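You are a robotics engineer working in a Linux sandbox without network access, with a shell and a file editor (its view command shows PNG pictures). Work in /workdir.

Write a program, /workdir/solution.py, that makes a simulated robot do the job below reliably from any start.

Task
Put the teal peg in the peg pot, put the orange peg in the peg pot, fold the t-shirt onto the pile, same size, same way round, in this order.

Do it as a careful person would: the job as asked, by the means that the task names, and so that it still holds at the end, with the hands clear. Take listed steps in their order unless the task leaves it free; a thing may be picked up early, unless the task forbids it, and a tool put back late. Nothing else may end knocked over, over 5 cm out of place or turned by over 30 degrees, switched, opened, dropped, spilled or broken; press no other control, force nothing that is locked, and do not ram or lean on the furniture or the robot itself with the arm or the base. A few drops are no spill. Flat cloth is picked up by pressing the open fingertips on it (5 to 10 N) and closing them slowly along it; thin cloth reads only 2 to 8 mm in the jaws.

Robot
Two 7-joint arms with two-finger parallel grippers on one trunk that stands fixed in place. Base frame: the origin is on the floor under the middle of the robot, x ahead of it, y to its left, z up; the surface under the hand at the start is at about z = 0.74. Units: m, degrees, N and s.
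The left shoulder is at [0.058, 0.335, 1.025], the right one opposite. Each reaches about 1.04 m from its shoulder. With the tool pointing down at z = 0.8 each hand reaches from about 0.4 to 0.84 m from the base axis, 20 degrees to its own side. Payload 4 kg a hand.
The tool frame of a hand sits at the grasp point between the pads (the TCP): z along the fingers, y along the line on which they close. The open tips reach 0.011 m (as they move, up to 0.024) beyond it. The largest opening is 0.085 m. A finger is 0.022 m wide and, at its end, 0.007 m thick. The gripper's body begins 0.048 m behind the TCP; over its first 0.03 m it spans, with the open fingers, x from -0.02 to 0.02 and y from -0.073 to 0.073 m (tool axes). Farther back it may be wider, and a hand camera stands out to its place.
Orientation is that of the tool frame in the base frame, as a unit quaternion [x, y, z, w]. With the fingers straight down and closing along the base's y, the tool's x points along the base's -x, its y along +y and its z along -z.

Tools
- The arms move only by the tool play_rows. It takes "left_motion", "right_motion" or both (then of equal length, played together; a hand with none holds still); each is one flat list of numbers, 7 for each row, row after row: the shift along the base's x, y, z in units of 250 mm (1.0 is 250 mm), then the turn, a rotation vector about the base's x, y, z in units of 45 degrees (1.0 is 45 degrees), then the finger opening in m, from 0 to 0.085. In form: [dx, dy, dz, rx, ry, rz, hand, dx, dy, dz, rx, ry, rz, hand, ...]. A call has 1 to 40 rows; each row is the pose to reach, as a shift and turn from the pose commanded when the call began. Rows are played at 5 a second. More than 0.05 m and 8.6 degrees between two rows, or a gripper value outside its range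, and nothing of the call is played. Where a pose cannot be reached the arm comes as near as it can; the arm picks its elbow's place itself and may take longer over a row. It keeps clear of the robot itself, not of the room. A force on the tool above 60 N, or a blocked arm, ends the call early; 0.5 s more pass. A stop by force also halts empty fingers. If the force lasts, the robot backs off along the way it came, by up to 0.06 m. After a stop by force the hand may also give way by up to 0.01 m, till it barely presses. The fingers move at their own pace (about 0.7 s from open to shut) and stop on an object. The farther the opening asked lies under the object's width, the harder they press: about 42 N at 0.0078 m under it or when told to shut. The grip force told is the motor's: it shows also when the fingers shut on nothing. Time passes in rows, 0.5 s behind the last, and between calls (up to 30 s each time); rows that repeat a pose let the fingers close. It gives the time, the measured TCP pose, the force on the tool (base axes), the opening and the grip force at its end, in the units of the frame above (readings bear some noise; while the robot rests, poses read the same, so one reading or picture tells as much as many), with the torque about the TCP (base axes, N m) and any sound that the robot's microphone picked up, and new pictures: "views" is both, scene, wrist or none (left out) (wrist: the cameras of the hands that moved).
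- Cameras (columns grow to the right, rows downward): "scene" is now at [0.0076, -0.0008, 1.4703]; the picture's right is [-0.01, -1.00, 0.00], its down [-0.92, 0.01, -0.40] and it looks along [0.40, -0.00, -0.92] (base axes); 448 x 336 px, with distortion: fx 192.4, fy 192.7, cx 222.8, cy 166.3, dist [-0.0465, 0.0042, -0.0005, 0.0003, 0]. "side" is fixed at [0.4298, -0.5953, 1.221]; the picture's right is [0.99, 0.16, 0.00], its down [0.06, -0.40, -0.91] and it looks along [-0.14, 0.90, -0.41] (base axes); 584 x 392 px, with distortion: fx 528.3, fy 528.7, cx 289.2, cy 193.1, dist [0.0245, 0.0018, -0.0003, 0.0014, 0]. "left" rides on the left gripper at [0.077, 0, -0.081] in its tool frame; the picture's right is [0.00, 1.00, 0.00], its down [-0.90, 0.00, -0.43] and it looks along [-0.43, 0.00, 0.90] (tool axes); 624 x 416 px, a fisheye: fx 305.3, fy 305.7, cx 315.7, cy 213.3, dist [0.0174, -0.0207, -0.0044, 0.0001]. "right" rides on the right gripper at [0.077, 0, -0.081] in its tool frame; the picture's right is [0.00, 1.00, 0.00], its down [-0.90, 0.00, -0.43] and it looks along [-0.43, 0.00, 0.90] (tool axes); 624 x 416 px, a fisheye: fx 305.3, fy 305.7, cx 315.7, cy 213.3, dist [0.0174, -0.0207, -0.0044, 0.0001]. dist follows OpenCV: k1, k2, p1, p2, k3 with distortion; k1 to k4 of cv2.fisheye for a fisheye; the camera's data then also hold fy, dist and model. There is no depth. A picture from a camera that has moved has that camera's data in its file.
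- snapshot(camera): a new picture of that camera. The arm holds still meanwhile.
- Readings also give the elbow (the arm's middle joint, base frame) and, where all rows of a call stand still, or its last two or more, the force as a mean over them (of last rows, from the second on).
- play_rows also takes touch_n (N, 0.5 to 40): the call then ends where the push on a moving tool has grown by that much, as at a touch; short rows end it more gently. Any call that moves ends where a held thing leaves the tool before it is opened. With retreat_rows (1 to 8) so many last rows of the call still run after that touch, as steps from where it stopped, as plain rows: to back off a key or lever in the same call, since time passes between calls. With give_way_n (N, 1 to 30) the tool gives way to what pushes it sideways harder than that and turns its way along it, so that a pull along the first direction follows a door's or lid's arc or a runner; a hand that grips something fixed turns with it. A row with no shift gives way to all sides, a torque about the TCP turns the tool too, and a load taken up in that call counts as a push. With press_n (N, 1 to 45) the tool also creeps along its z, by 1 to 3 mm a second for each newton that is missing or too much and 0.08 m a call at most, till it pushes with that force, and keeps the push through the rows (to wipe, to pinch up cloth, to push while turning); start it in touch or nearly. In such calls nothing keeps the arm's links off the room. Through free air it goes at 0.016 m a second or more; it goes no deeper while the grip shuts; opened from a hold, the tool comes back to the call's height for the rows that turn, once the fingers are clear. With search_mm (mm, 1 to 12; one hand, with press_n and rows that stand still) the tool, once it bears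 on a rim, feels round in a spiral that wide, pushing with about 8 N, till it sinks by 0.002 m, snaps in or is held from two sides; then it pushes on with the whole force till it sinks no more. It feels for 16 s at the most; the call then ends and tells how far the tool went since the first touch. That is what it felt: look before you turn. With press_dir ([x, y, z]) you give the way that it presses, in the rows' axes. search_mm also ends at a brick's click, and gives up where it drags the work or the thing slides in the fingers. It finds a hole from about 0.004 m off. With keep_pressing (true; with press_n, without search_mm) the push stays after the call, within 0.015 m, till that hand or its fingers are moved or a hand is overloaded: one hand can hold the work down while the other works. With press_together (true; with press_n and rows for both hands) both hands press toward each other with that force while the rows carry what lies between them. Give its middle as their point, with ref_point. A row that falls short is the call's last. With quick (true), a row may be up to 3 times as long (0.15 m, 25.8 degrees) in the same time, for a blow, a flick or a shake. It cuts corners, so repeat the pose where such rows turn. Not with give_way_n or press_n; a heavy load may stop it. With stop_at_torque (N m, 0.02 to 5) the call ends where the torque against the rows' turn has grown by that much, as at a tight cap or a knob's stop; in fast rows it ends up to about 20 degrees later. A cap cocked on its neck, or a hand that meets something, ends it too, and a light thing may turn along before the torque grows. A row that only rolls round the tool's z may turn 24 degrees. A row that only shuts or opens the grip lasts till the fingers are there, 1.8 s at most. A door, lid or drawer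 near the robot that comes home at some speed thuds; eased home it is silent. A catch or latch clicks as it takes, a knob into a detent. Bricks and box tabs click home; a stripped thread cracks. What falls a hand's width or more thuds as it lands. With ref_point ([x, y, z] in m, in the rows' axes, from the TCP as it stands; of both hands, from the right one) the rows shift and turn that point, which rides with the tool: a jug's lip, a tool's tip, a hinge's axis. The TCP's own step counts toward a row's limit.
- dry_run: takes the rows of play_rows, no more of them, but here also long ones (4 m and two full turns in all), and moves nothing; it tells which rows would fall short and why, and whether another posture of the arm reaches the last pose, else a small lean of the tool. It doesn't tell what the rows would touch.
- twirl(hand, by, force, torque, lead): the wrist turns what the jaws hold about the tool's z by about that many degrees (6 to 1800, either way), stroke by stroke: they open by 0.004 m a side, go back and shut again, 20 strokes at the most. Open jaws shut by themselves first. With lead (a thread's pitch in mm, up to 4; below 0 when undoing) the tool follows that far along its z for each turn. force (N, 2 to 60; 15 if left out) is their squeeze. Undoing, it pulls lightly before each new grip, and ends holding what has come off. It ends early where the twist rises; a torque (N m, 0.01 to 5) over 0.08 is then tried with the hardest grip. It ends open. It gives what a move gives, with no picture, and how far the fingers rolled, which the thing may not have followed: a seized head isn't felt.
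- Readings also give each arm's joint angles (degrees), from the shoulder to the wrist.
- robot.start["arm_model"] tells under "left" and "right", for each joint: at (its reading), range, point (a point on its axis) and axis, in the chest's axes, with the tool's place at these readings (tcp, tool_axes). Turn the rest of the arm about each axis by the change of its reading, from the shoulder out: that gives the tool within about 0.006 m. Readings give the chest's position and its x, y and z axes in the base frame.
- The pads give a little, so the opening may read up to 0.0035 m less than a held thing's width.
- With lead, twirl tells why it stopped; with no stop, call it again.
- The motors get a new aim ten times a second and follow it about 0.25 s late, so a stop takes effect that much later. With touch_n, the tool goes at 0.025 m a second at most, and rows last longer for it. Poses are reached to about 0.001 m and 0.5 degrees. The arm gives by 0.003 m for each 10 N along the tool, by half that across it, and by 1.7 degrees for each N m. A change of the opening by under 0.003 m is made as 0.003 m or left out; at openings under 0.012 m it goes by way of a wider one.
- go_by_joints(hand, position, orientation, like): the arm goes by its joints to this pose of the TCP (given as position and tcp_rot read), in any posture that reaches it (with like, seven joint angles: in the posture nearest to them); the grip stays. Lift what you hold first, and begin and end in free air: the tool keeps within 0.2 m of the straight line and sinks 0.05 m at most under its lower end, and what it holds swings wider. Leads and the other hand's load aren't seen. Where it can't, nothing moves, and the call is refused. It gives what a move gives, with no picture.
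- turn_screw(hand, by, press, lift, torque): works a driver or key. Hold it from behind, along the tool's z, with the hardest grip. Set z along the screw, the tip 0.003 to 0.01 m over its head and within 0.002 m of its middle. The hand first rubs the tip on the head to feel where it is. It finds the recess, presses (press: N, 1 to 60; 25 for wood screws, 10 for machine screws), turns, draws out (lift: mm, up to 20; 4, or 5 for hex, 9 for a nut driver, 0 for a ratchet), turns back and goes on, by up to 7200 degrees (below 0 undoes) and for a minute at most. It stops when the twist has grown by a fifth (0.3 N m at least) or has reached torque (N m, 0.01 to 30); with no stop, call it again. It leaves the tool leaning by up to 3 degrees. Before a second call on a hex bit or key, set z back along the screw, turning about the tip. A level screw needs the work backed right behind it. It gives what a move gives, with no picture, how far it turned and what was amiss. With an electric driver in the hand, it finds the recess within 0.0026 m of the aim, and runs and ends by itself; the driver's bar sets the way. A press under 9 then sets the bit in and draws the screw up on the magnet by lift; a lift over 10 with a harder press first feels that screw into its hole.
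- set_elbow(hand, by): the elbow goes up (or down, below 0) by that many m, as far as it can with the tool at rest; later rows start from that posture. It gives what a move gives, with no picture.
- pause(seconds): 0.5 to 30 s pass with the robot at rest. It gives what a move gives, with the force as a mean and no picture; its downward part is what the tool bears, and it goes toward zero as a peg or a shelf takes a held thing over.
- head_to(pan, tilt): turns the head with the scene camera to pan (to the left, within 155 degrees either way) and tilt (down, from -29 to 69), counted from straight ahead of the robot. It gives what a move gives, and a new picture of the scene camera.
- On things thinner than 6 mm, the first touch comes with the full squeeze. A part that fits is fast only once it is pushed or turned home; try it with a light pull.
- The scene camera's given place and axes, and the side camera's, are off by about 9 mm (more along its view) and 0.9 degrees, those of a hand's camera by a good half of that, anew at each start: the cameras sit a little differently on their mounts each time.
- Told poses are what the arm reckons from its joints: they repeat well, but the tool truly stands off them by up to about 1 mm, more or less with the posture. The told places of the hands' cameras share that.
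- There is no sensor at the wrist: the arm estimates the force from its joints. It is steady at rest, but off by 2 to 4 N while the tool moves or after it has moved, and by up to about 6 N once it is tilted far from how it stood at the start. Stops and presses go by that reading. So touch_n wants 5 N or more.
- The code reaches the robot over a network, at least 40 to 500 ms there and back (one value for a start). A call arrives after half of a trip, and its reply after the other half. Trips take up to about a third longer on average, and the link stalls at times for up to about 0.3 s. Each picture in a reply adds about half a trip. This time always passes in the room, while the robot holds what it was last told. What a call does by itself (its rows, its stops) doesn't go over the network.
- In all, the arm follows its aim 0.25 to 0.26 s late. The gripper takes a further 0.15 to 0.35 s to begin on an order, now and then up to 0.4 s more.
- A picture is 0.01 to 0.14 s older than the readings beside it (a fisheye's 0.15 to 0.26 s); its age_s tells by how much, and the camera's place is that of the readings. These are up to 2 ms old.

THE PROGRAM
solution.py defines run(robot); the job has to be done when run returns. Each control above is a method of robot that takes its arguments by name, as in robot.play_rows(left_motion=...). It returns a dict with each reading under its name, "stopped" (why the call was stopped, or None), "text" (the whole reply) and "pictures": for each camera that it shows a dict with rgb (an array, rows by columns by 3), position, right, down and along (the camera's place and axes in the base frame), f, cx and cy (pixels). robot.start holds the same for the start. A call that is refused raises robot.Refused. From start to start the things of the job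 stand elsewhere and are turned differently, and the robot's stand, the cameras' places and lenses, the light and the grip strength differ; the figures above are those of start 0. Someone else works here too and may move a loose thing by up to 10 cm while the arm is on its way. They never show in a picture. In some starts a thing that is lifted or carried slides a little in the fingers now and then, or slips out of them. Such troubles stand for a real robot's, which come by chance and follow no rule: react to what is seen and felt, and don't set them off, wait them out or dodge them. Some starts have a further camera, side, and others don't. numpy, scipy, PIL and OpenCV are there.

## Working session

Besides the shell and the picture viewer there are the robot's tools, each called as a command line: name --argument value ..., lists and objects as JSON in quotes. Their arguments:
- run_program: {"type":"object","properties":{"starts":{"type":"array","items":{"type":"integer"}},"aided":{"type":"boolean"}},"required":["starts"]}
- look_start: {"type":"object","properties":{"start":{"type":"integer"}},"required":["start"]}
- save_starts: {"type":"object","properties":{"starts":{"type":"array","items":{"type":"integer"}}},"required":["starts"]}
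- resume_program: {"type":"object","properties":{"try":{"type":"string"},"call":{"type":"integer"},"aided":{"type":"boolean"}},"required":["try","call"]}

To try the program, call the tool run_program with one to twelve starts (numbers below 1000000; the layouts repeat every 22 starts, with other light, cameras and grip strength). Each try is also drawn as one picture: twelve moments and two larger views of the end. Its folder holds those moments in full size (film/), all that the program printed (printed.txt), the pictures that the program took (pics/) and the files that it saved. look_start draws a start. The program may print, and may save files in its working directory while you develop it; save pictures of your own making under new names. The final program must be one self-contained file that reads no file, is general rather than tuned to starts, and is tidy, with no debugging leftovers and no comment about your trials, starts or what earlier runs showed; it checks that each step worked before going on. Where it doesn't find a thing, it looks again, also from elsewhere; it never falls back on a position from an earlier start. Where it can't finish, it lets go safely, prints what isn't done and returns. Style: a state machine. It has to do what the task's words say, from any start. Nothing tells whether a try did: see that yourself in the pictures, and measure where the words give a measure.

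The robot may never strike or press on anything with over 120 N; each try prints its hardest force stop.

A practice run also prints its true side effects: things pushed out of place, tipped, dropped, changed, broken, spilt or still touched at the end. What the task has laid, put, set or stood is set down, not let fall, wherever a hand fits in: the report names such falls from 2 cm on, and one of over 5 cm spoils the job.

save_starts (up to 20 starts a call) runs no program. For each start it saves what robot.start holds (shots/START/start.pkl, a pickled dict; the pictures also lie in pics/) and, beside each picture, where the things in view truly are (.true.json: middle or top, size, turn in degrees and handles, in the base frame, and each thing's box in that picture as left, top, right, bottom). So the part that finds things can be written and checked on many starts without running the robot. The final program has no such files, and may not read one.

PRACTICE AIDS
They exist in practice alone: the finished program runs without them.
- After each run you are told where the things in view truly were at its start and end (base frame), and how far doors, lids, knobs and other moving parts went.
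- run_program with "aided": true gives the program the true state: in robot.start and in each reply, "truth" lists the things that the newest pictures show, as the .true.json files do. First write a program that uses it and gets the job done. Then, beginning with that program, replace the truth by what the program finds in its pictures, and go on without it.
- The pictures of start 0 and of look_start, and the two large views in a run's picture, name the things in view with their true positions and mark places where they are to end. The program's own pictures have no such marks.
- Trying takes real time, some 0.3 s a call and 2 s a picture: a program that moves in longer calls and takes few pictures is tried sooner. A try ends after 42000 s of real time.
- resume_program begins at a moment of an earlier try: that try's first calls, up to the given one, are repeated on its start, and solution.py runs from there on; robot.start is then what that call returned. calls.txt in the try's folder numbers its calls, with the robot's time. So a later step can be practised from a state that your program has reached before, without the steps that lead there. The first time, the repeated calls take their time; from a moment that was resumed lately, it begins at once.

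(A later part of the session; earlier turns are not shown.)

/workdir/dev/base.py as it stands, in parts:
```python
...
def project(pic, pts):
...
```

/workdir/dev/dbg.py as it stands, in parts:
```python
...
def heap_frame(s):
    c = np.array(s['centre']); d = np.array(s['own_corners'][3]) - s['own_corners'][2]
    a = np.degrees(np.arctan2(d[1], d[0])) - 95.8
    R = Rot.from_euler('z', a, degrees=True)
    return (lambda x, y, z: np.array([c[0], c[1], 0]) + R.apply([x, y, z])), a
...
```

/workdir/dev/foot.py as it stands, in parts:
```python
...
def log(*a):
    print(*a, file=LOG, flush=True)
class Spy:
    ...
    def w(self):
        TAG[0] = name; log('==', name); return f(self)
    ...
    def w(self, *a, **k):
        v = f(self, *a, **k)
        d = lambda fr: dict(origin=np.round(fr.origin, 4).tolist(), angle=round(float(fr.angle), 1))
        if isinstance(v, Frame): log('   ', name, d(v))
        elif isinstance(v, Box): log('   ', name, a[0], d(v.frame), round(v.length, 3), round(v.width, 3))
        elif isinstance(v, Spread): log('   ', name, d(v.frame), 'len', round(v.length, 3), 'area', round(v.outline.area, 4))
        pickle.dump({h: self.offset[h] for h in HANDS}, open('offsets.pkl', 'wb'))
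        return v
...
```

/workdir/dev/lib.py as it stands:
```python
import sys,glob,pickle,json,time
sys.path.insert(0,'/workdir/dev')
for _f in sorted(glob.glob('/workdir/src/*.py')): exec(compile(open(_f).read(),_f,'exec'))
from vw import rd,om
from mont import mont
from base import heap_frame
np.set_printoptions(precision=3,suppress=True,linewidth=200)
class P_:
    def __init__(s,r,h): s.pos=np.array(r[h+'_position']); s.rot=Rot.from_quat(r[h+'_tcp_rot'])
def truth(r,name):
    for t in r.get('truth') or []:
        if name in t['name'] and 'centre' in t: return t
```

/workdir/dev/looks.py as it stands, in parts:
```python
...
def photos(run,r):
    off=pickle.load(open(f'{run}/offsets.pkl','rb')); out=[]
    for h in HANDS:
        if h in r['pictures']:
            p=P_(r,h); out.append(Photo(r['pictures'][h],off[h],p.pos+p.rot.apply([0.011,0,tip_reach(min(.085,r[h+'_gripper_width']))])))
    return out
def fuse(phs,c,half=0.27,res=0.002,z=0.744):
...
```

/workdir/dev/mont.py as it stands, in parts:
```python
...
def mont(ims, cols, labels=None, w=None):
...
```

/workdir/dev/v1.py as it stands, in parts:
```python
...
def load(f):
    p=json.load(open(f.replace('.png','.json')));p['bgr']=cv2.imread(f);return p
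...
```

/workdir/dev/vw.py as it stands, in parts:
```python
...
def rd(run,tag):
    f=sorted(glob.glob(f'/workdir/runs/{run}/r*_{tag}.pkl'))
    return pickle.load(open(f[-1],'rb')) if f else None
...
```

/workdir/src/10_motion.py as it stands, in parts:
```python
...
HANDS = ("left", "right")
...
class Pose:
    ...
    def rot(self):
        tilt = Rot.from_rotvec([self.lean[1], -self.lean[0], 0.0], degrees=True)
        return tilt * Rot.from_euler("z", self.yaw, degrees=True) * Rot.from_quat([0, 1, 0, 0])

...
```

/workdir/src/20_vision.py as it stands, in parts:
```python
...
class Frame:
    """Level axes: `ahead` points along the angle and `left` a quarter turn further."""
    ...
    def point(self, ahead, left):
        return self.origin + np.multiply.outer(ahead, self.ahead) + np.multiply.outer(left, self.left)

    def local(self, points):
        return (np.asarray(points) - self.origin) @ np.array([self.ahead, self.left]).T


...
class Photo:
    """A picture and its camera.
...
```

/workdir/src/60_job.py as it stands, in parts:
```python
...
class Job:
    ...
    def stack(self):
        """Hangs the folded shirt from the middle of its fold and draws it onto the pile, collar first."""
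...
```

```bash
cd /workdir; cat runs/007_start45/calls.txt | head -30; ls runs/007_start45/film; cat dev/vw.py dev/mont.py; python3 - <<'E'
import sys; sys.path.insert(0,'/workdir/dev')
from lib import *
for f in ['r000_start','r004_survey','r007_survey','r008_put_teal_peg','r017_put_teal_peg','r027_put_orange_peg','r084_fold_second_side']:
    r=pickle.load(open(f'/workdir/runs/007_start45/{f}.pkl','rb'))
    print(f,[(t['name'][:12],t.get('centre'),t.get('yaw')) for t in r['truth'] if 'peg' in t['name'] or 'mat' in t['name']])
ims=[]
for f in ['r007_survey','r008_put_teal_peg','r017_put_teal_peg','r027_put_orange_peg']:
    r=pickle.load(open(f'/workdir/runs/007_start45/{f}.pkl','rb')); ims.append(np.ascontiguousarray(r['pictures']['left']['rgb'][...,::-1]))
cv2.imwrite('tmp/a.png',mont(ims,2,['7','8','17','27']))
E
```

```text
1 7.7 s go_by_joints
2 15.7 s go_by_joints
3 16.7 s play_rows
4 18.1 s head_to
5 20.1 s play_rows
6 22.4 s play_rows
7 25.4 s play_rows
8 27.8 s play_rows
9 30.9 s play_rows
10 32.8 s play_rows
11 34.2 s play_rows
12 35.7 s play_rows
13 37.7 s play_rows
14 40.8 s play_rows
15 42.1 s play_rows
16 43.5 s play_rows
17 45.5 s play_rows
18 48.4 s play_rows
19 50.7 s play_rows
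20 52.6 s play_rows
21 54.1 s play_rows
22 55.4 s play_rows
23 58.2 s play_rows
24 61.2 s play_rows
25 62.5 s play_rows
26 63.9 s play_rows
27 66.2 s play_rows
28 68.0 s play_rows
29 71.5 s play_rows
30 75.2 s play_rows
00_0s.png
01_16s.png
02_31s.png
03_43s.png
04_64s.png
05_79s.png
06_100s.png
07_112s.png
08_137s.png
09_162s.png
10_201s.png
11_223s.png
import sys,json,pickle,glob;sys.path.insert(0,'/workdir/dev')
from base import project
import numpy as np,cv2
from mont import mont
def rd(run,tag):
    f=sorted(glob.glob(f'/workdir/runs/{run}/r*_{tag}.pkl'))
    return pickle.load(open(f[-1],'rb')) if f else None
def om(p,x0,x1,y0,y1,res=0.001,z=0.745,grid=0.1):
    xs=np.arange(x1,x0,-res);ys=np.arange(y1,y0,-res)
    X,Y=np.meshgrid(xs,ys,indexing='ij')
    uv=project(p,np.stack([X,Y,np.full_like(X,z)],-1)).astype(np.float32)
    im=cv2.remap(np.ascontiguousarray(p['rgb'][...,::-1]),uv[...,0],uv[...,1],cv2.INTER_CUBIC)
    if grid:
      for x in np.arange(0,1.3,grid):
        for y in np.arange(-1,1,grid): cv2.drawMarker(im,(int((y1-y)/res),int((x1-x)/res)),(255,0,0),0,5)
    return im
import sys, cv2, numpy as np
def mont(ims, cols, labels=None, w=None):
    out=[]
    for i,im in enumerate(ims):
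        if isinstance(im,str): im=cv2.imread(im)
        if w: im=cv2.resize(im,(w,int(im.shape[0]*w/im.shape[1])),interpolation=cv2.INTER_AREA if w<im.shape[1] else cv2.INTER_CUBIC)
        im=im.copy()
        if labels: cv2.putText(im,str(labels[i]),(4,16),cv2.FONT_HERSHEY_SIMPLEX,0.55,(0,0,0),3);cv2.putText(im,str(labels[i]),(4,16),cv2.FONT_HERSHEY_SIMPLEX,0.55,(255,255,255),1)
        out.append(im)
    H=max(i.shape[0] for i in out);W=max(i.shape[1] for i in out)
    rows=(len(out)+cols-1)//cols
    M=np.zeros((rows*H,cols*W,3),np.uint8)
    for i,im in enumerate(out):
        M[i//cols*H:i//cols*H+im.shape[0],i%cols*W:i%cols*W+im.shape[1]]=im
    return M
if __name__=='__main__':
    o,cols,w=sys.argv[1],int(sys.argv[2]),int(sys.argv[3])
    fs=sys.argv[4:]
    cv2.imwrite(o,mont(fs,cols,['/'.join(f.split('/')[-3:]).replace('pics/','').replace('.png','') for f in fs],w or None))
r000_start [('teal peg', [0.398, 0.088, 0.753], -152.0), ('peg pot', None, -68.0), ('orange peg', [0.375, 0.255, 0.748], 132.0), ('peg pot', [0.575, 0.172, 0.766], -68.0), ('peg mat', [0.515, 0.148, 0.743], -68.0)]
r004_survey [('teal peg', [0.398, 0.088, 0.753], -152.0), ('peg pot', None, -68.0), ('orange peg', [0.375, 0.255, 0.748], 132.0)]
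r007_survey [('teal peg', [0.398, 0.088, 0.753], -152.0), ('peg pot', None, -68.0), ('orange peg', [0.375, 0.255, 0.748], 132.0), ('peg pot', [0.575, 0.172, 0.766], -68.0), ('peg mat', [0.515, 0.148, 0.743], -68.0)]
r008_put_teal_peg [('teal peg', [0.398, 0.088, 0.753], -152.0), ('peg pot', None, -68.0), ('orange peg', [0.375, 0.255, 0.748], 132.0), ('peg mat', [0.515, 0.148, 0.743], -68.0), ('peg pot', [0.575, 0.172, 0.766], -68.0)]
r017_put_teal_peg [('teal peg', [0.575, 0.188, 0.758], -157.0), ('peg pot', None, -68.0), ('orange peg', [0.375, 0.255, 0.748], 132.0), ('peg pot', [0.575, 0.172, 0.766], -68.0), ('peg mat', [0.515, 0.148, 0.743], -68.0)]
r027_put_orange_peg [('teal peg', [0.574, 0.19, 0.758], -160.0), ('peg pot', None, -68.0), ('orange peg', [0.585, 0.156, 0.758], -158.0), ('peg pot', [0.575, 0.172, 0.766], -68.0), ('peg mat', [0.515, 0.148, 0.743], -68.0)]
r084_fold_second_side [('teal peg', [0.547, 0.223, 0.758], -140.0), ('peg pot', None, -59.0), ('orange peg', [0.567, 0.181, 0.758], -144.0), ('peg mat', [0.514, 0.148, 0.743], -68.0), ('peg pot', [0.548, 0.211, 0.766], -59.0)]
```

View /workdir/tmp/a.png

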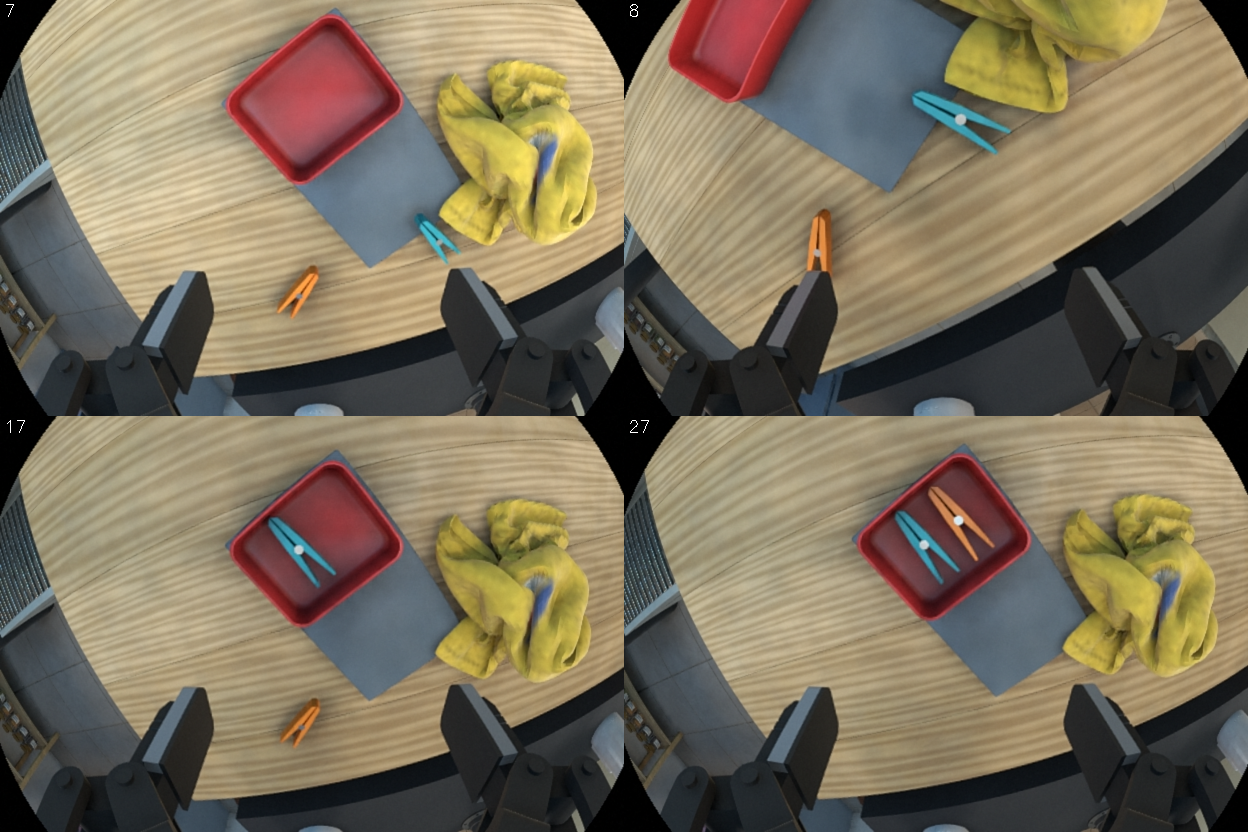

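```bash
cd /workdir; grep -v TRUE runs/007_start45/log.txt | sed -n '55,140p' | sed -E 's/ j\[[^]]*\]//g; s/play_rows //' | cut -c1-200; python3 - <<'E'
import sys; sys.path.insert(0,'/workdir/dev')
from lib import *
for n in (45,46,47,56):
  last=None
  for f in sorted(glob.glob(f'/workdir/runs/007_start{n}/r*.pkl')):
    r=pickle.load(open(f,'rb'))
    s={t['name']:(t.get('centre')) for t in r.get('truth') or [] if ('peg' in t['name']) and t.get('centre')}
    last=last or {}
    ch={k:v for k,v in s.items() if k in last and np.linalg.norm(np.array(v)-last[k])>0.004}
    if ch: print(n,f.split('/')[-1],ch)
    last.update(s)
E
```

```text
== turn_over
    lane {'origin': [0.3146, -0.0873], 'angle': 1.2}
40 [+1779] turn_over pinch<turn_over n18 t104.9  | l [0.607, 0.092, 0.803] F[-0.8, 1.0, 14.2] w0.0304 | r [0.524, 0.013, 0.793] F[-2.2, -2.9, 1.4] w0.0304
41 [+1806] turn_over pinch<turn_over n2 t106.0  | l [0.609, 0.091, 0.77] F[2.8, 0.3, 8.9] w0.0304 | r [0.524, 0.011, 0.764] F[0.5, -0.9, 1.9] w0.0319
42 [+1872] turn_over pinch<turn_over n2 t107.8  | l [0.609, 0.092, 0.771] F[3.7, 1.4, 11.5] w0.002 | r [0.524, 0.01, 0.766] F[-1.0, -3.7, 6.4] w0.002
43 [+2061] turn_over carry<carry n20 t112.5  | l [0.28, -0.028, 1.224] F[0.1, 0.0, -1.7] w0.002 | r [0.283, -0.147, 1.224] F[-0.2, -0.1, -3.5] w0.002
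     ! taken
45 [+2181] turn_over carry<carry n16 t117.5  | l [0.742, -0.018, 0.776] F[-0.9, -2.4, -0.5] w0.002 | r [0.749, -0.135, 0.776] F[-0.3, -1.7, -1.5] w0.002
     ! taken
47 [+2249] turn_over release<turn_over n4 t120.0  | l [0.763, -0.018, 0.826] F[-0.5, -0.8, 0.7] w0.0299 | r [0.769, -0.135, 0.825] F[-1.0, -0.4, -1.8] w0.0299
48 [+2259] turn_over look<spread n10 t123.5  | l [0.529, 0.038, 1.017] F[-0.5, -1.9, 0.5] w0.0851 | r [0.534, -0.202, 1.017] F[-0.3, 0.3, -1.3] w0.0851
    spread {'origin': [0.3377, -0.0868], 'angle': 1.2} len 0.424 area 0.0768
== fold_first_side
49 [+2274] fold_first_side pinch<fold_side n23 t129.2  | l [0.718, 0.008, 0.795] F[0.1, -2.4, 0.8] w0.0299 | r [0.508, 0.043, 0.795] F[0.3, 0.1, -2.2] w0.0304
50 [+2290] fold_first_side pinch<fold_side n2 t130.3  | l [0.72, 0.008, 0.768] F[-1.1, -3.8, 3.8] w0.0299 | r [0.508, 0.043, 0.765] F[0.5, 0.4, -0.7] w0.0304
51 [+2344] fold_first_side pinch<fold_side n2 t132.0  | l [0.719, 0.006, 0.768] F[-1.3, -3.5, 4.0] w0.0024 | r [0.508, 0.043, 0.765] F[0.1, -1.4, 2.0] w0.0015
52 [+2435] fold_first_side carry<carry n12 t135.1  | l [0.725, 0.04, 0.774] F[-2.3, -3.0, 0.4] w0.0024 | r [0.511, 0.016, 0.776] F[0.6, 0.2, -0.6] w0.0015
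     ! taken
54 [+2485] fold_first_side release<fold_side n4 t137.4  | l [0.724, 0.018, 0.824] F[-0.8, -2.0, -0.6] w0.0304 | r [0.509, -0.008, 0.825] F[-0.9, -0.4, -1.5] w0.0297
55 [+2493] fold_first_side fold_side<fold_first_side n8 t139.7  | l [0.724, 0.019, 0.92] F[-0.9, -1.3, 0.7] w0.0304 | r [0.504, -0.172, 0.843] F[0.5, -0.8, -2.1] w0.0297
56 [+2508] fold_first_side look<spread n20 t144.3  | l [0.556, 0.05, 1.017] F[-0.3, -2.1, 2.2] w0.0847 | r [0.544, -0.189, 1.016] F[-0.9, -0.8, -3.0] w0.0851
    spread {'origin': [0.339, -0.0593], 'angle': -2.8} len 0.426 area 0.0749
== fold_second_side
57 [+2521] fold_second_side pinch<fold_side n23 t149.9  | l [0.398, -0.163, 0.795] F[0.2, -1.5, 0.1] w0.0297 | r [0.722, -0.162, 0.795] F[-0.9, -1.1, -1.6] w0.0299
58 [+2534] fold_second_side pinch<fold_side n2 t150.9  | l [0.398, -0.163, 0.767] F[-1.8, -1.3, 3.1] w0.0297 | r [0.723, -0.161, 0.768] F[-2.3, -1.5, 3.5] w0.0304
59 [+2567] fold_second_side pinch<fold_side n2 t152.6  | l [0.398, -0.163, 0.767] F[-1.1, -1.2, 3.6] w0.0 | r [0.723, -0.16, 0.769] F[-0.9, 1.5, 3.8] w0.0024
60 [+2648] fold_second_side let_go<pinch n1 t154.7  | l [0.398, -0.163, 0.768] F[-1.0, -2.1, -0.9] w0.0299 | r [0.723, -0.16, 0.77] F[-0.7, -0.8, -1.6] w0.0304
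61 [+2672] fold_second_side let_go<pinch n3 t156.0  | l [0.398, -0.163, 0.865] F[-0.9, -1.3, -0.2] w0.0299 | r [0.722, -0.163, 0.865] F[-0.1, 0.3, -2.4] w0.0304
62 [+2676] fold_second_side fold_side<fold_second_side n5 t157.7  | l [0.415, 0.042, 0.843] F[-1.3, -1.5, -0.6] w0.0299 | r [0.721, -0.163, 0.92] F[-0.4, -0.1, -3.0] w0.0304
63 [+2692] fold_second_side look<spread n20 t162.3  | l [0.557, 0.05, 1.016] F[-2.0, -0.3, -0.2] w0.0851 | r [0.546, -0.189, 1.017] F[0.5, -1.2, -1.9] w0.0847
    spread {'origin': [0.3373, -0.0592], 'angle': -2.8} len 0.429 area 0.0783
== fold_second_side
64 [+2707] fold_second_side pinch<fold_side n23 t167.9  | l [0.392, -0.165, 0.794] F[-2.5, -1.0, -1.8] w0.0299 | r [0.722, -0.163, 0.794] F[-0.5, -0.3, -0.9] w0.0297
65 [+2719] fold_second_side pinch<fold_side n2 t169.0  | l [0.392, -0.165, 0.767] F[-2.8, -1.0, 3.2] w0.0299 | r [0.723, -0.162, 0.768] F[-2.0, -0.5, 3.0] w0.0297
66 [+2759] fold_second_side pinch<fold_side n2 t170.6  | l [0.394, -0.164, 0.767] F[0.4, -1.3, 4.8] w0.0 | r [0.722, -0.161, 0.769] F[0.3, 0.4, 3.4] w0.0029
67 [+2816] fold_second_side let_go<pinch n1 t172.9  | l [0.394, -0.164, 0.768] F[-1.0, -2.4, 0.7] w0.0299 | r [0.722, -0.16, 0.77] F[0.0, -0.1, -1.8] w0.0297
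68 [+2844] fold_second_side let_go<pinch n3 t174.9  | l [0.391, -0.165, 0.864] F[0.4, -2.0, -1.0] w0.0299 | r [0.722, -0.162, 0.865] F[-0.4, 0.8, -3.0] w0.0299
69 [+2849] fold_second_side fold_side<fold_second_side n5 t176.7  | l [0.408, 0.042, 0.842] F[-1.3, -1.3, -1.1] w0.0299 | r [0.722, -0.162, 0.92] F[-0.5, -0.6, -1.6] w0.0299
70 [+2864] fold_second_side look<spread n20 t181.3  | l [0.557, 0.05, 1.016] F[-1.3, -0.3, -0.4] w0.0851 | r [0.545, -0.189, 1.018] F[0.0, -1.8, -0.7] w0.0851
    spread {'origin': [0.3346, -0.0591], 'angle': -2.8} len 0.433 area 0.0782
== fold_second_side
71 [+2879] fold_second_side pinch<fold_side n24 t187.8  | l [0.401, -0.187, 0.796] F[0.1, -3.3, -0.8] w0.0299 | r [0.724, -0.162, 0.795] F[-0.5, 0.2, -1.5] w0.0299
72 [+2891] fold_second_side pinch<fold_side n2 t188.8  | l [0.4, -0.187, 0.767] F[-0.5, -2.4, 2.2] w0.0299 | r [0.726, -0.162, 0.768] F[-1.3, -0.9, 4.4] w0.0299
73 [+2928] fold_second_side pinch<fold_side n2 t190.5  | l [0.402, -0.186, 0.767] F[0.6, -1.2, 3.7] w0.0 | r [0.726, -0.16, 0.769] F[-0.6, 1.9, 4.0] w0.0024
74 [+2970] fold_second_side let_go<pinch n1 t192.9  | l [0.402, -0.186, 0.767] F[-1.0, -2.4, -0.2] w0.0299 | r [0.725, -0.16, 0.77] F[-1.1, -0.5, -0.8] w0.0304
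75 [+2989] fold_second_side let_go<pinch n3 t194.9  | l [0.4, -0.187, 0.864] F[-1.6, -2.0, -2.0] w0.0299 | r [0.724, -0.162, 0.865] F[0.6, 0.7, -2.2] w0.0304
76 [+2992] fold_second_side fold_side<fold_second_side n6 t196.7  | l [0.417, 0.042, 0.843] F[-1.1, -1.5, -0.6] w0.0299 | r [0.724, -0.163, 0.919] F[-0.7, -1.0, -1.8] w0.0304
77 [+3006] fold_second_side look<spread n20 t201.4  | l [0.555, 0.05, 1.017] F[-0.6, -0.5, -0.3] w0.0851 | r [0.544, -0.19, 1.017] F[0.1, 0.4, -2.2] w0.0851
    spread {'origin': [0.3322, -0.059], 'angle': -2.8} len 0.436 area 0.0792
== fold_second_side
78 [+3026] fold_second_side pinch<fold_side n24 t207.9  | l [0.398, -0.189, 0.794] F[-2.1, -1.9, 0.1] w0.0299 | r [0.726, -0.162, 0.795] F[-0.4, 0.7, -0.7] w0.0299
79 [+3039] fold_second_side pinch<fold_side n2 t209.0  | l [0.398, -0.188, 0.767] F[-1.9, -1.8, 2.8] w0.0299 | r [0.727, -0.162, 0.769] F[-2.7, -0.4, 3.0] w0.0299
80 [+3082] fold_second_side pinch<fold_side n2 t210.9  | l [0.4, -0.188, 0.767] F[-0.7, -0.1, 2.9] w0.0 | r [0.727, -0.16, 0.769] F[-0.6, 1.8, 3.8] w0.0024
81 [+3152] fold_second_side let_go<pinch n1 t213.2  | l [0.4, -0.188, 0.768] F[-1.5, -2.0, -1.6] w0.0299 | r [0.727, -0.161, 0.77] F[0.3, 1.0, -2.1] w0.0304
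82 [+3182] fold_second_side let_go<pinch n3 t215.2  | l [0.398, -0.189, 0.864] F[-0.5, -2.7, -0.9] w0.0299 | r [0.726, -0.163, 0.865] F[-0.8, -0.6, -2.0] w0.0304
83 [+3188] fold_second_side fold_side<fold_second_side n6 t217.1  | l [0.416, 0.042, 0.842] F[-2.9, -0.6, -0.5] w0.0299 | r [0.726, -0.163, 0.92] F[0.1, -0.8, -3.1] w0.0304
84 [+3205] fold_second_side look<spread n20 t222.5  | l [0.554, 0.051, 1.018] F[-1.1, 1.0, -0.5] w0.0851 | r [0.543, -0.189, 1.017] F[-0.1, 0.4, -2.0] w0.0851
    spread {'origin': [0.3301, -0.0589], 'angle': -2.8} len 0.438 area 0.0788
45 r017_put_teal_peg.pkl {'teal peg': [0.575, 0.188, 0.758]}
45 r027_put_orange_peg.pkl {'orange peg': [0.585, 0.156, 0.758]}
45 r044_turn_over.pkl {'teal peg': [0.547, 0.223, 0.758], 'orange peg': [0.567, 0.181, 0.758]}
45 r046_turn_over.pkl {'peg pot': [0.548, 0.211, 0.766]}
46 r017_put_teal_peg.pkl {'teal peg': [0.616, 0.185, 0.758]}
46 r027_put_orange_peg.pkl {'orange peg': [0.62, 0.143, 0.758]}
46 r046_turn_over.pkl {'teal peg': [0.605, 0.243, 0.758], 'orange peg': [0.607, 0.201, 0.758], 'peg pot': [0.604, 0.224, 0.766], 'peg mat': [0.539, 0.221, 0.743]}
47 r014_put_teal_peg.pkl {'teal peg': [0.299, -0.042, 0.748]}
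47 r024_put_teal_peg.pkl {'teal peg': [0.521, 0.109, 0.758]}
47 r034_put_orange_peg.pkl {'orange peg': [0.526, 0.071, 0.758]}
47 r052_turn_over.pkl {'teal peg': [0.529, 0.106, 0.758], 'orange peg': [0.536, 0.068, 0.758], 'peg pot': [0.529, 0.086, 0.766], 'peg mat': [0.465, 0.076, 0.743]}
56 r017_put_teal_peg.pkl {'teal peg': [0.744, 0.187, 0.758]}
56 r027_put_orange_peg.pkl {'orange peg': [0.735, 0.145, 0.758]}
56 r045_turn_over.pkl {'teal peg': [0.736, 0.198, 0.758], 'orange peg': [0.722, 0.157, 0.758]}
56 r047_turn_over.pkl {'peg mat': [0.671, 0.2, 0.743], 'peg pot': [0.73, 0.173, 0.766]}
```

```bash
cd /workdir; python3 - <<'E'
import sys; sys.path.insert(0,'/workdir/dev')
from lib import *
for run in sorted(glob.glob('/workdir/runs/007_*')):
    S=pickle.load(open(run+'/r000_start.pkl','rb')); F,a=heap_frame(truth(S,'yellow')); o=F(0,0,0)[:2]; fr=Frame(o,a)
    L=[l for l in open(run+'/log.txt') if 'spread_by_cuffs pinch' in l]
    import re
    l=L[2]; m=re.findall(r'\| (\w) (\[[^]]*\]) F(\[[^]]*\]) w([\d.]+)',l)
    h=[l for l in open(run+'/log.txt') if 'spread_by_cuffs carry' in l][0]; mh=re.findall(r'\| (\w) (\[[^]]*\]) F(\[[^]]*\]) w([\d.]+)',h)
    print(run[-7:],round(a),[(k,fr.local(np.array(eval(p))[:2]).round(3).tolist(),eval(p)[2],eval(f)[2],w) for k,p,f,w in m],[(eval(f)[1],w) for k,p,f,w in mh], 'side' in S['pictures'])
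E
grep -h "sleeve shut" runs/006_*/printed.txt | cut -c1-220 | head -12
```

```text
start44 4 [('l', [-0.005, 0.092], 0.766, 7.3, '0.0031'), ('r', [0.029, -0.094], 0.766, 9.1, '0.004')] [(-5.2, '0.0031'), (4.7, '0.004')] True
start45 26 [('l', [-0.013, 0.093], 0.772, 15.5, '0.0024'), ('r', [0.026, -0.09], 0.767, 7.2, '0.0064')] [(-5.0, '0.0024'), (4.1, '0.0048')] True
start46 6 [('l', [-0.01, 0.094], 0.766, 5.4, '0.0045'), ('r', [0.022, -0.083], 0.767, 7.9, '0.0075')] [(-5.4, '0.004'), (8.3, '0.0047')] True
start47 9 [('l', [-0.008, 0.097], 0.766, 5.9, '0.0039'), ('r', [0.028, -0.088], 0.767, 9.0, '0.0047')] [(-5.2, '0.0039'), (3.9, '0.0047')] True
start48 -3 [('l', [-0.004, 0.094], 0.767, 3.6, '0.0032'), ('r', [0.03, -0.09], 0.768, 7.6, '0.0053')] [(-5.1, '0.0032'), (4.5, '0.0053')] True
start49 -7 [('l', [-0.006, 0.097], 0.766, 8.1, '0.0055'), ('r', [0.031, -0.089], 0.767, 7.7, '0.0065')] [(-1.6, '0.0047'), (0.9, '0.0053')] True
start53 24 [('l', [-0.006, 0.096], 0.768, 7.0, '0.0035'), ('r', [0.027, -0.089], 0.767, 5.7, '0.0059')] [(-5.3, '0.0035'), (4.6, '0.0053')] True
start55 24 [('l', [-0.008, 0.092], 0.767, 5.4, '0.0041'), ('r', [0.025, -0.087], 0.768, 9.0, '0.0068')] [(-6.5, '0.0041'), (6.7, '0.006')] True
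start56 12 [('l', [-0.005, 0.096], 0.766, 5.9, '0.0032'), ('r', [0.025, -0.09], 0.768, 5.4, '0.0049')] [(-3.1, '0.0032'), (4.8, '0.0043')] True
start62 12 [('l', [-0.003, 0.095], 0.766, 4.7, '0.0031'), ('r', [0.03, -0.086], 0.769, 12.7, '0.006')] [(-8.4, '0.0031'), (9.2, '0.0043')] True
start63 28 [('l', [-0.005, 0.095], 0.766, 4.9, '0.0036'), ('r', [0.027, -0.093], 0.767, 9.2, '0.0048')] [(-6.7, '0.0036'), (6.3, '0.0041')] True
start65 21 [('l', [-0.005, 0.095], 0.766, 6.2, '0.0045'), ('r', [0.017, -0.081], 0.768, 4.9, '0.0045')] [(-3.3, '0.004'), (4.3, '0.004')] True
[+211] sleeve shut t 50.5 stop None | l [0.3525, 0.0735, 0.9051] F[1.6, 0.4, 1.2] w0.0411 g0.1 | r [0.3926, -0.153, 0.87] F[-1.3, -0.8, 0.8] w0.0393 g0.1
[+416] sleeve shut t 58.7 stop None | l [0.4873, -0.0374, 0.7661] F[-0.4, -0.3, 5.4] w0.0044 g40.2 | r [0.6164, -0.1789, 0.7658] F[-0.6, -0.6, 5.6] w0.0036 g39.9
[+329] sleeve shut t 54.1 stop None | l [0.4031, -0.1381, 0.7658] F[0.5, -1.0, 5.1] w0.0041 g22.2 | r [0.5328, -0.2792, 0.7665] F[0.1, 0.4, 6.6] w0.0041 g21.8
[+557] sleeve shut t 75.5 stop None | l [0.4542, -0.0541, 0.7662] F[-1.3, -1.9, 6.2] w0.0043 g11.5 | r [0.5226, -0.2329, 0.7662] F[0.7, 1.7, 7.5] w0.0041 g12.2
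[+528] sleeve shut t 53.8 stop None | l [0.4547, -0.054, 0.7663] F[-1.5, -0.3, 6.0] w0.0053 g9.1 | r [0.5223, -0.2326, 0.7664] F[0.3, 2.1, 7.5] w0.004 g11.9
[+563] sleeve shut t 61.5 stop None | l [0.451, 0.0395, 0.7663] F[-0.1, 1.5, 8.2] w0.0047 g22.3 | r [0.4656, -0.1489, 0.7662] F[1.4, 1.8, 7.8] w0.0051 g4.3
[+236] sleeve shut t 59.8 stop None | l [0.4995, 0.0392, 0.9222] F[0.0, -1.2, -1.1] w0.0403 g0.0 | r [0.45, -0.3221, 0.9362] F[1.3, -0.5, 0.6] w0.0403 g0.0
[+386] sleeve shut t 49.3 stop None | l [0.3732, -0.0111, 0.7662] F[-1.6, -1.2, 7.6] w0.004 g33.7 | r [0.4868, -0.1642, 0.7666] F[1.4, 0.8, 8.0] w0.0037 g33.4
[+293] sleeve shut t 78.3 stop None | l [0.451, 0.0467, 0.8935] F[-0.8, 0.5, -1.1] w0.0412 g0.0 | r [0.4644, -0.1512, 0.8613] F[-0.5, -0.8, 0.0] w0.0404 g0.0
[+400] sleeve shut t 56.6 stop None | l [0.4347, -0.0335, 0.7663] F[-2.7, -1.1, 7.3] w0.0038 g44.5 | r [0.4993, -0.2135, 0.7662] F[0.4, 1.2, 8.2] w0.0035 g44.7
[+212] sleeve shut t 52.1 stop None | l [0.4136, 0.0562, 0.9155] F[-2.0, -2.4, -0.4] w0.0403 g0.0 | r [0.4586, -0.2434, 0.9014] F[-1.3, -0.9, 1.3] w0.04 g0.0
[+590] sleeve shut t 71.0 stop None | l [0.6378, -0.093, 0.7663] F[-0.5, -1.2, 4.3] w0.0041 g39.3 | r [0.7577, -0.243, 0.7666] F[1.5, 1.2, 3.0] w0.0041 g11.2
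```

```bash
cd /workdir; python3 - <<'E'
import sys; sys.path.insert(0,'/workdir/dev')
from lib import *
ims=[];lab=[]
for n in (44,49,53):
    run=f'/workdir/runs/007_start{n}'
    fs=sorted(glob.glob(run+'/r*_spread_by_cuffs.pkl'))
    k=0
    for f in fs:
        r=pickle.load(open(f,'rb'))
        if 'side' in r['pictures']:
            ims.append(np.ascontiguousarray(r['pictures']['side']['rgb'][...,::-1])); lab.append(f[-35:-18]); k+=1
            if k==2: break
cv2.imwrite('tmp/a.png',mont(ims,2,lab))
# heap with pinch places
r=pickle.load(open('/workdir/runs/007_start44/r030_spread_by_cuffs.pkl','rb')) if glob.glob('/workdir/runs/007_start44/r030_spread_by_cuffs.pkl') else None
print(sorted(glob.glob('/workdir/runs/007_start44/r*.pkl')))
E
```

```text
['/workdir/runs/007_start44/r000_start.pkl', '/workdir/runs/007_start44/r004_survey.pkl', '/workdir/runs/007_start44/r005_survey.pkl', '/workdir/runs/007_start44/r007_survey.pkl', '/workdir/runs/007_start44/r008_put_teal_peg.pkl', '/workdir/runs/007_start44/r017_put_teal_peg.pkl', '/workdir/runs/007_start44/r018_put_orange_peg.pkl', '/workdir/runs/007_start44/r027_put_orange_peg.pkl', '/workdir/runs/007_start44/r028_put_orange_peg.pkl', '/workdir/runs/007_start44/r030_spread_by_cuffs.pkl', '/workdir/runs/007_start44/r035_spread_by_cuffs.pkl', '/workdir/runs/007_start44/r037_spread_by_cuffs.pkl', '/workdir/runs/007_start44/r039_spread_by_cuffs.pkl', '/workdir/runs/007_start44/r045_turn_over.pkl', '/workdir/runs/007_start44/r047_turn_over.pkl', '/workdir/runs/007_start44/r048_turn_over.pkl', '/workdir/runs/007_start44/r050_turn_over.pkl', '/workdir/runs/007_start44/r051_turn_over.pkl', '/workdir/runs/007_start44/r053_turn_over.pkl', '/workdir/runs/007_start44/r054_turn_over.pkl', '/workdir/runs/007_start44/r055_turn_over.pkl']
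```

View /workdir/tmp/a.png

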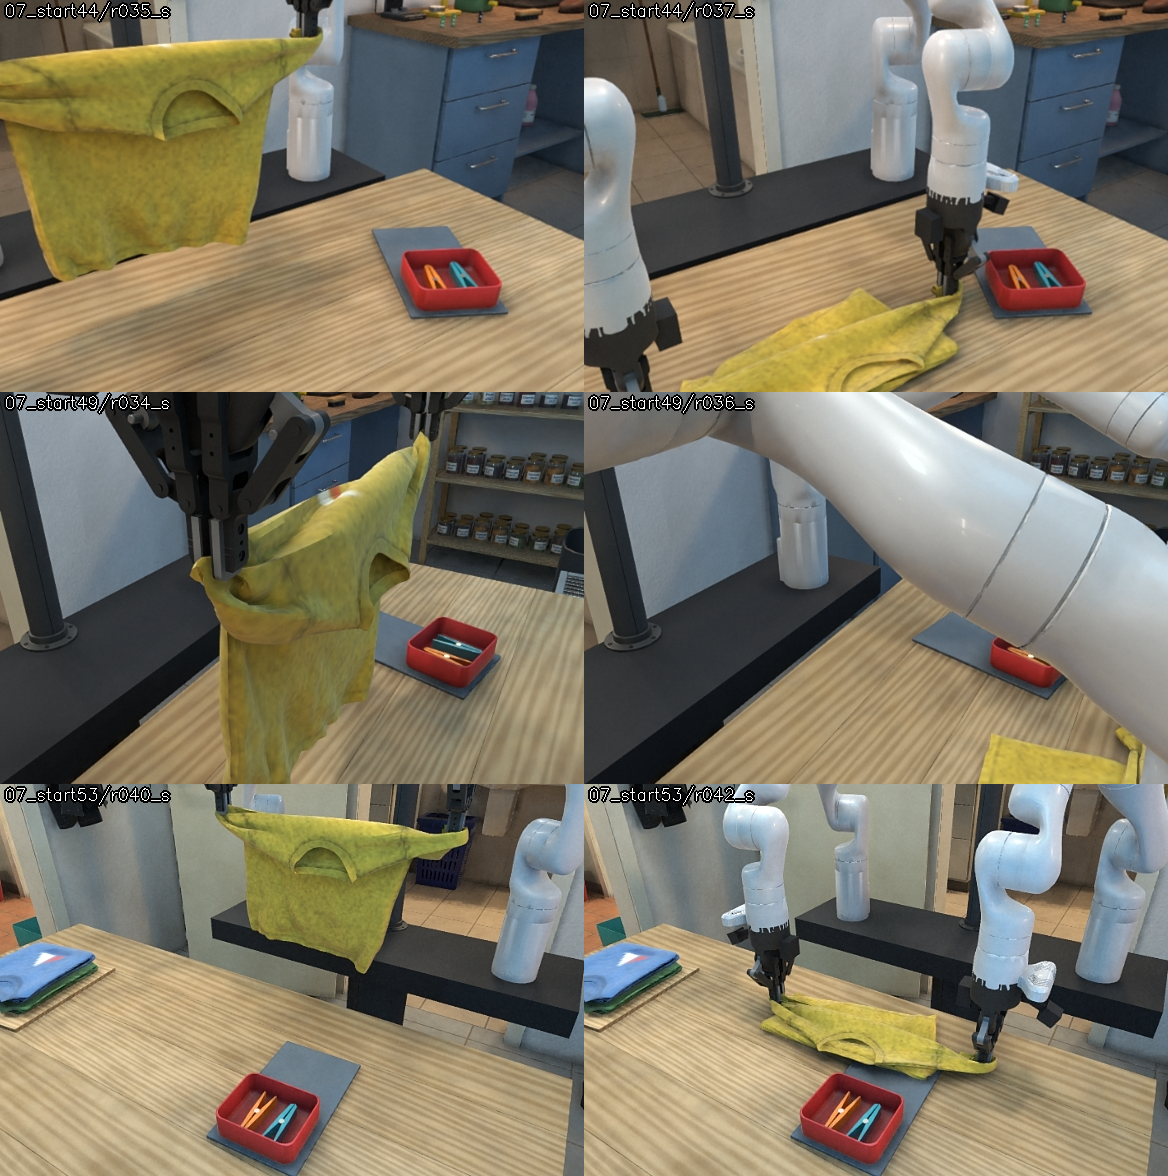

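```bash
cd /workdir; ls runs/ | grep 006; ls runs/006_start19/*.pkl; python3 - <<'E'
import sys; sys.path.insert(0,'/workdir/dev')
from lib import *
from looks import fuse
ims=[];lab=[]
for tag in ('lay1','lay2'):
  for n in (19,24,28,29,30,0,2,6):
    r=rd(f'006_start{n}',tag)
    if r is None: ims.append(np.zeros((5,5,3),np.uint8)); lab.append(''); continue
    phs=[Photo(r['pictures'][h],np.zeros(3),P_(r,h).pos+P_(r,h).rot.apply([0.011,0,0.02])) for h in HANDS]
    s=truth(r,'yellow'); c=np.array(s['centre'][:2]); im,px=fuse(phs,c,0.27,0.0018)
    for q in s['own_corners']+[s['neck']]: cv2.circle(im,tuple(px(q[:2])),2,(0,0,255),-1)
    ims.append(im); lab.append(f'{n} {tag}')
cv2.imwrite('tmp/a.png',mont(ims,4,lab))
E
```

```text
006_start0
006_start13
006_start19
006_start2
006_start24
006_start28
006_start29
006_start30
006_start6
006_start7
006_start8
006_start9
runs/006_start19/r01_start.pkl
runs/006_start19/r02_sv1.pkl
runs/006_start19/r03_sv2.pkl
runs/006_start19/r04_sv3.pkl
runs/006_start19/r05_sv4.pkl
runs/006_start19/r06_head.pkl
runs/006_start19/r07_teal_above.pkl
runs/006_start19/r08_teal_over_pot.pkl
runs/006_start19/r09_teal_left.pkl
runs/006_start19/r10_orange_above.pkl
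runs/006_start19/r11_orange_over_pot.pkl
runs/006_start19/r12_orange_left.pkl
runs/006_start19/r13_sleeve_above.pkl
runs/006_start19/r14_hang.pkl
runs/006_start19/r15_lay1.pkl
runs/006_start19/r16_shoulder_above.pkl
runs/006_start19/r17_hang2.pkl
runs/006_start19/r18_lay2.pkl
```

View /workdir/tmp/a.png

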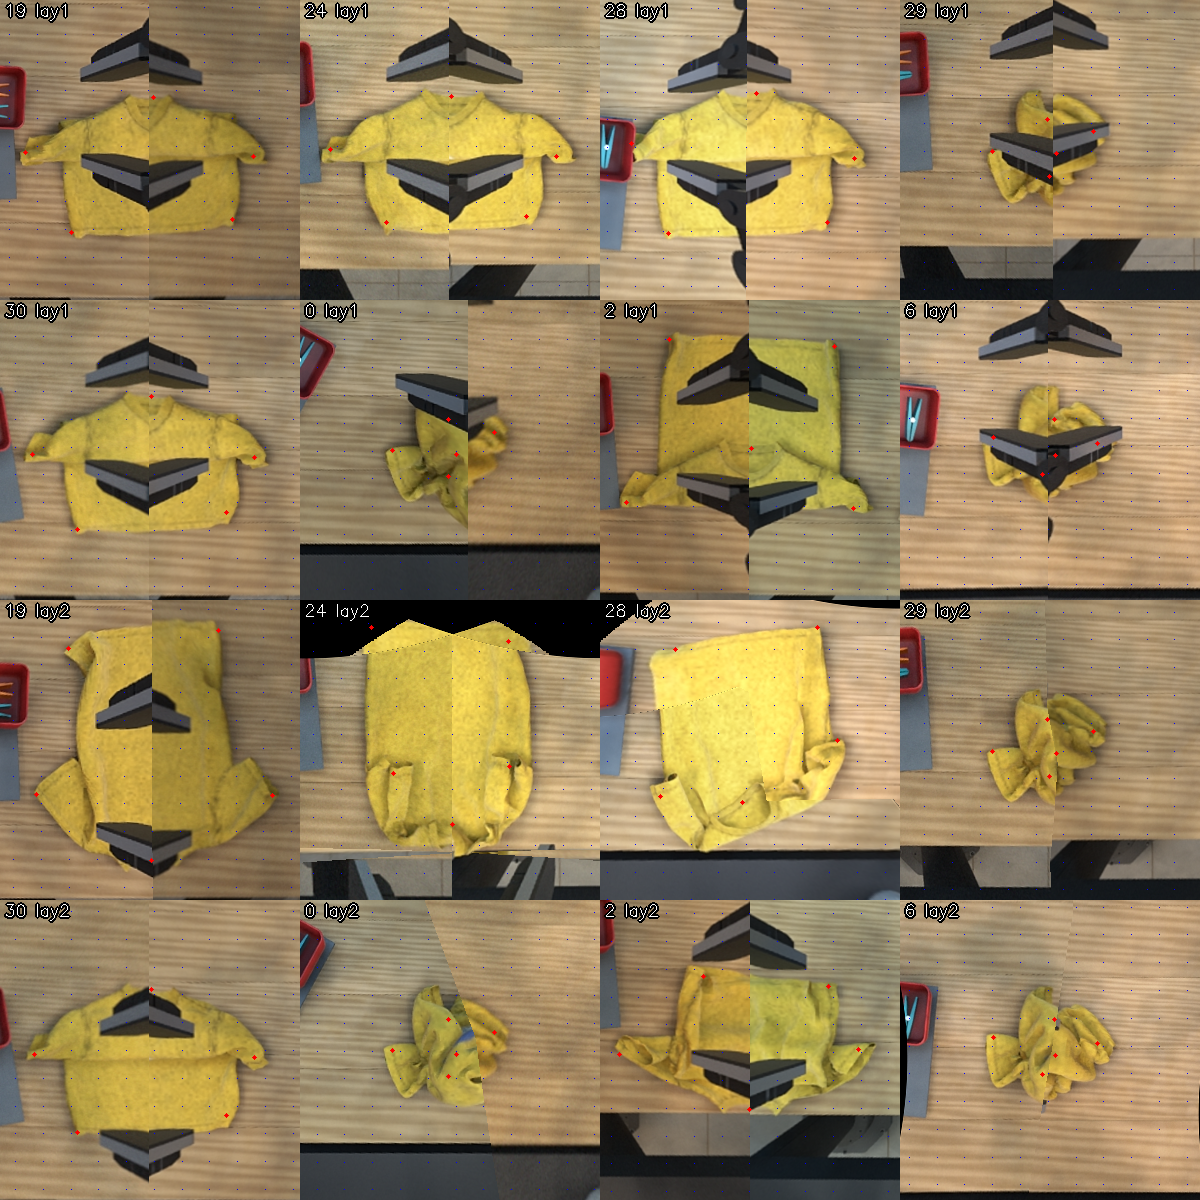

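```bash
cd /workdir; grep -n "def heap_frame" -A14 dev/base.py; python3 - <<'E'
import sys; sys.path.insert(0,'/workdir/dev')
from lib import *
from looks import photos
ims=[]
for n in (44,49):
    run=f'/workdir/runs/007_start{n}'
    f=sorted(glob.glob(run+'/r*_spread_by_cuffs.pkl'))[0]; r=pickle.load(open(f,'rb')); ph=photos(run,r)[0]
    S=pickle.load(open(run+'/r000_start.pkl','rb')); s=truth(S,'yellow'); F,a=heap_frame(s); fr=Frame(F(0,0,0)[:2],a)
    res=0.0005; xs=np.arange(0.13,-0.13,-res); ys=np.arange(0.15,-0.15,-res); X,Y=np.meshgrid(xs,ys,indexing='ij')
    P3=np.dstack([fr.point(X,Y),np.full_like(X,0.745)]); uv=ph.project(P3).astype(np.float32)
    im=cv2.remap(np.ascontiguousarray(ph.data['rgb'][...,::-1]),uv[...,0],uv[...,1],cv2.INTER_CUBIC)
    px=lambda q:np.round(np.stack([0.15-np.asarray(q)[...,1],0.13-np.asarray(q)[...,0]],-1)/res).astype(np.int32)
    for c,ang,col in (((-0.008,0.095),20,(255,0,0)),((0.038,-0.092),45,(255,0,0)),((0.028,-0.088),41,(0,0,255))):
        g=Frame(np.array(c),ang)
        for s_ in (1,-1): cv2.polylines(im,[px(g.point(np.array([.02,.027,.027,.02])*s_,np.array([.011,.011,-.011,-.011])))],True,col,1)
    for q in s['own_corners']+[s['neck']]: cv2.circle(im,tuple(px(fr.local(np.array(q[:2])))),3,(0,0,255),-1)
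    for x in np.arange(-.1,.11,.05):
        for y in np.arange(-.15,.16,.05): cv2.drawMarker(im,tuple(px([x,y])),(0,0,0),0,5)
    ims.append(im)
cv2.imwrite('tmp/a.png',mont(ims,2))
E
```

```text
104:def heap_frame(s):
105-    c = np.array(s['centre']); d = np.array(s['own_corners'][3]) - s['own_corners'][2]
106-    a = np.degrees(np.arctan2(d[1], d[0])) - 95.8
107-    R = Rot.from_euler('z', a, degrees=True)
108-    return (lambda x, y, z: np.array([c[0], c[1], 0]) + R.apply([x, y, z])), a
109-
110-
111-def tip(w):
112-    return 0.011 + math.sqrt(0.0575**2 - (w / 2 - 0.0055)**2) - 0.044
113-
114-
115-T0 = time.time()
116-def note(r, tag):
117-    s = shirt(r)
118-    brief(r, f"[{time.strftime('%H:%M:%S')} +{time.time()-T0:.0f}] {tag}")
```

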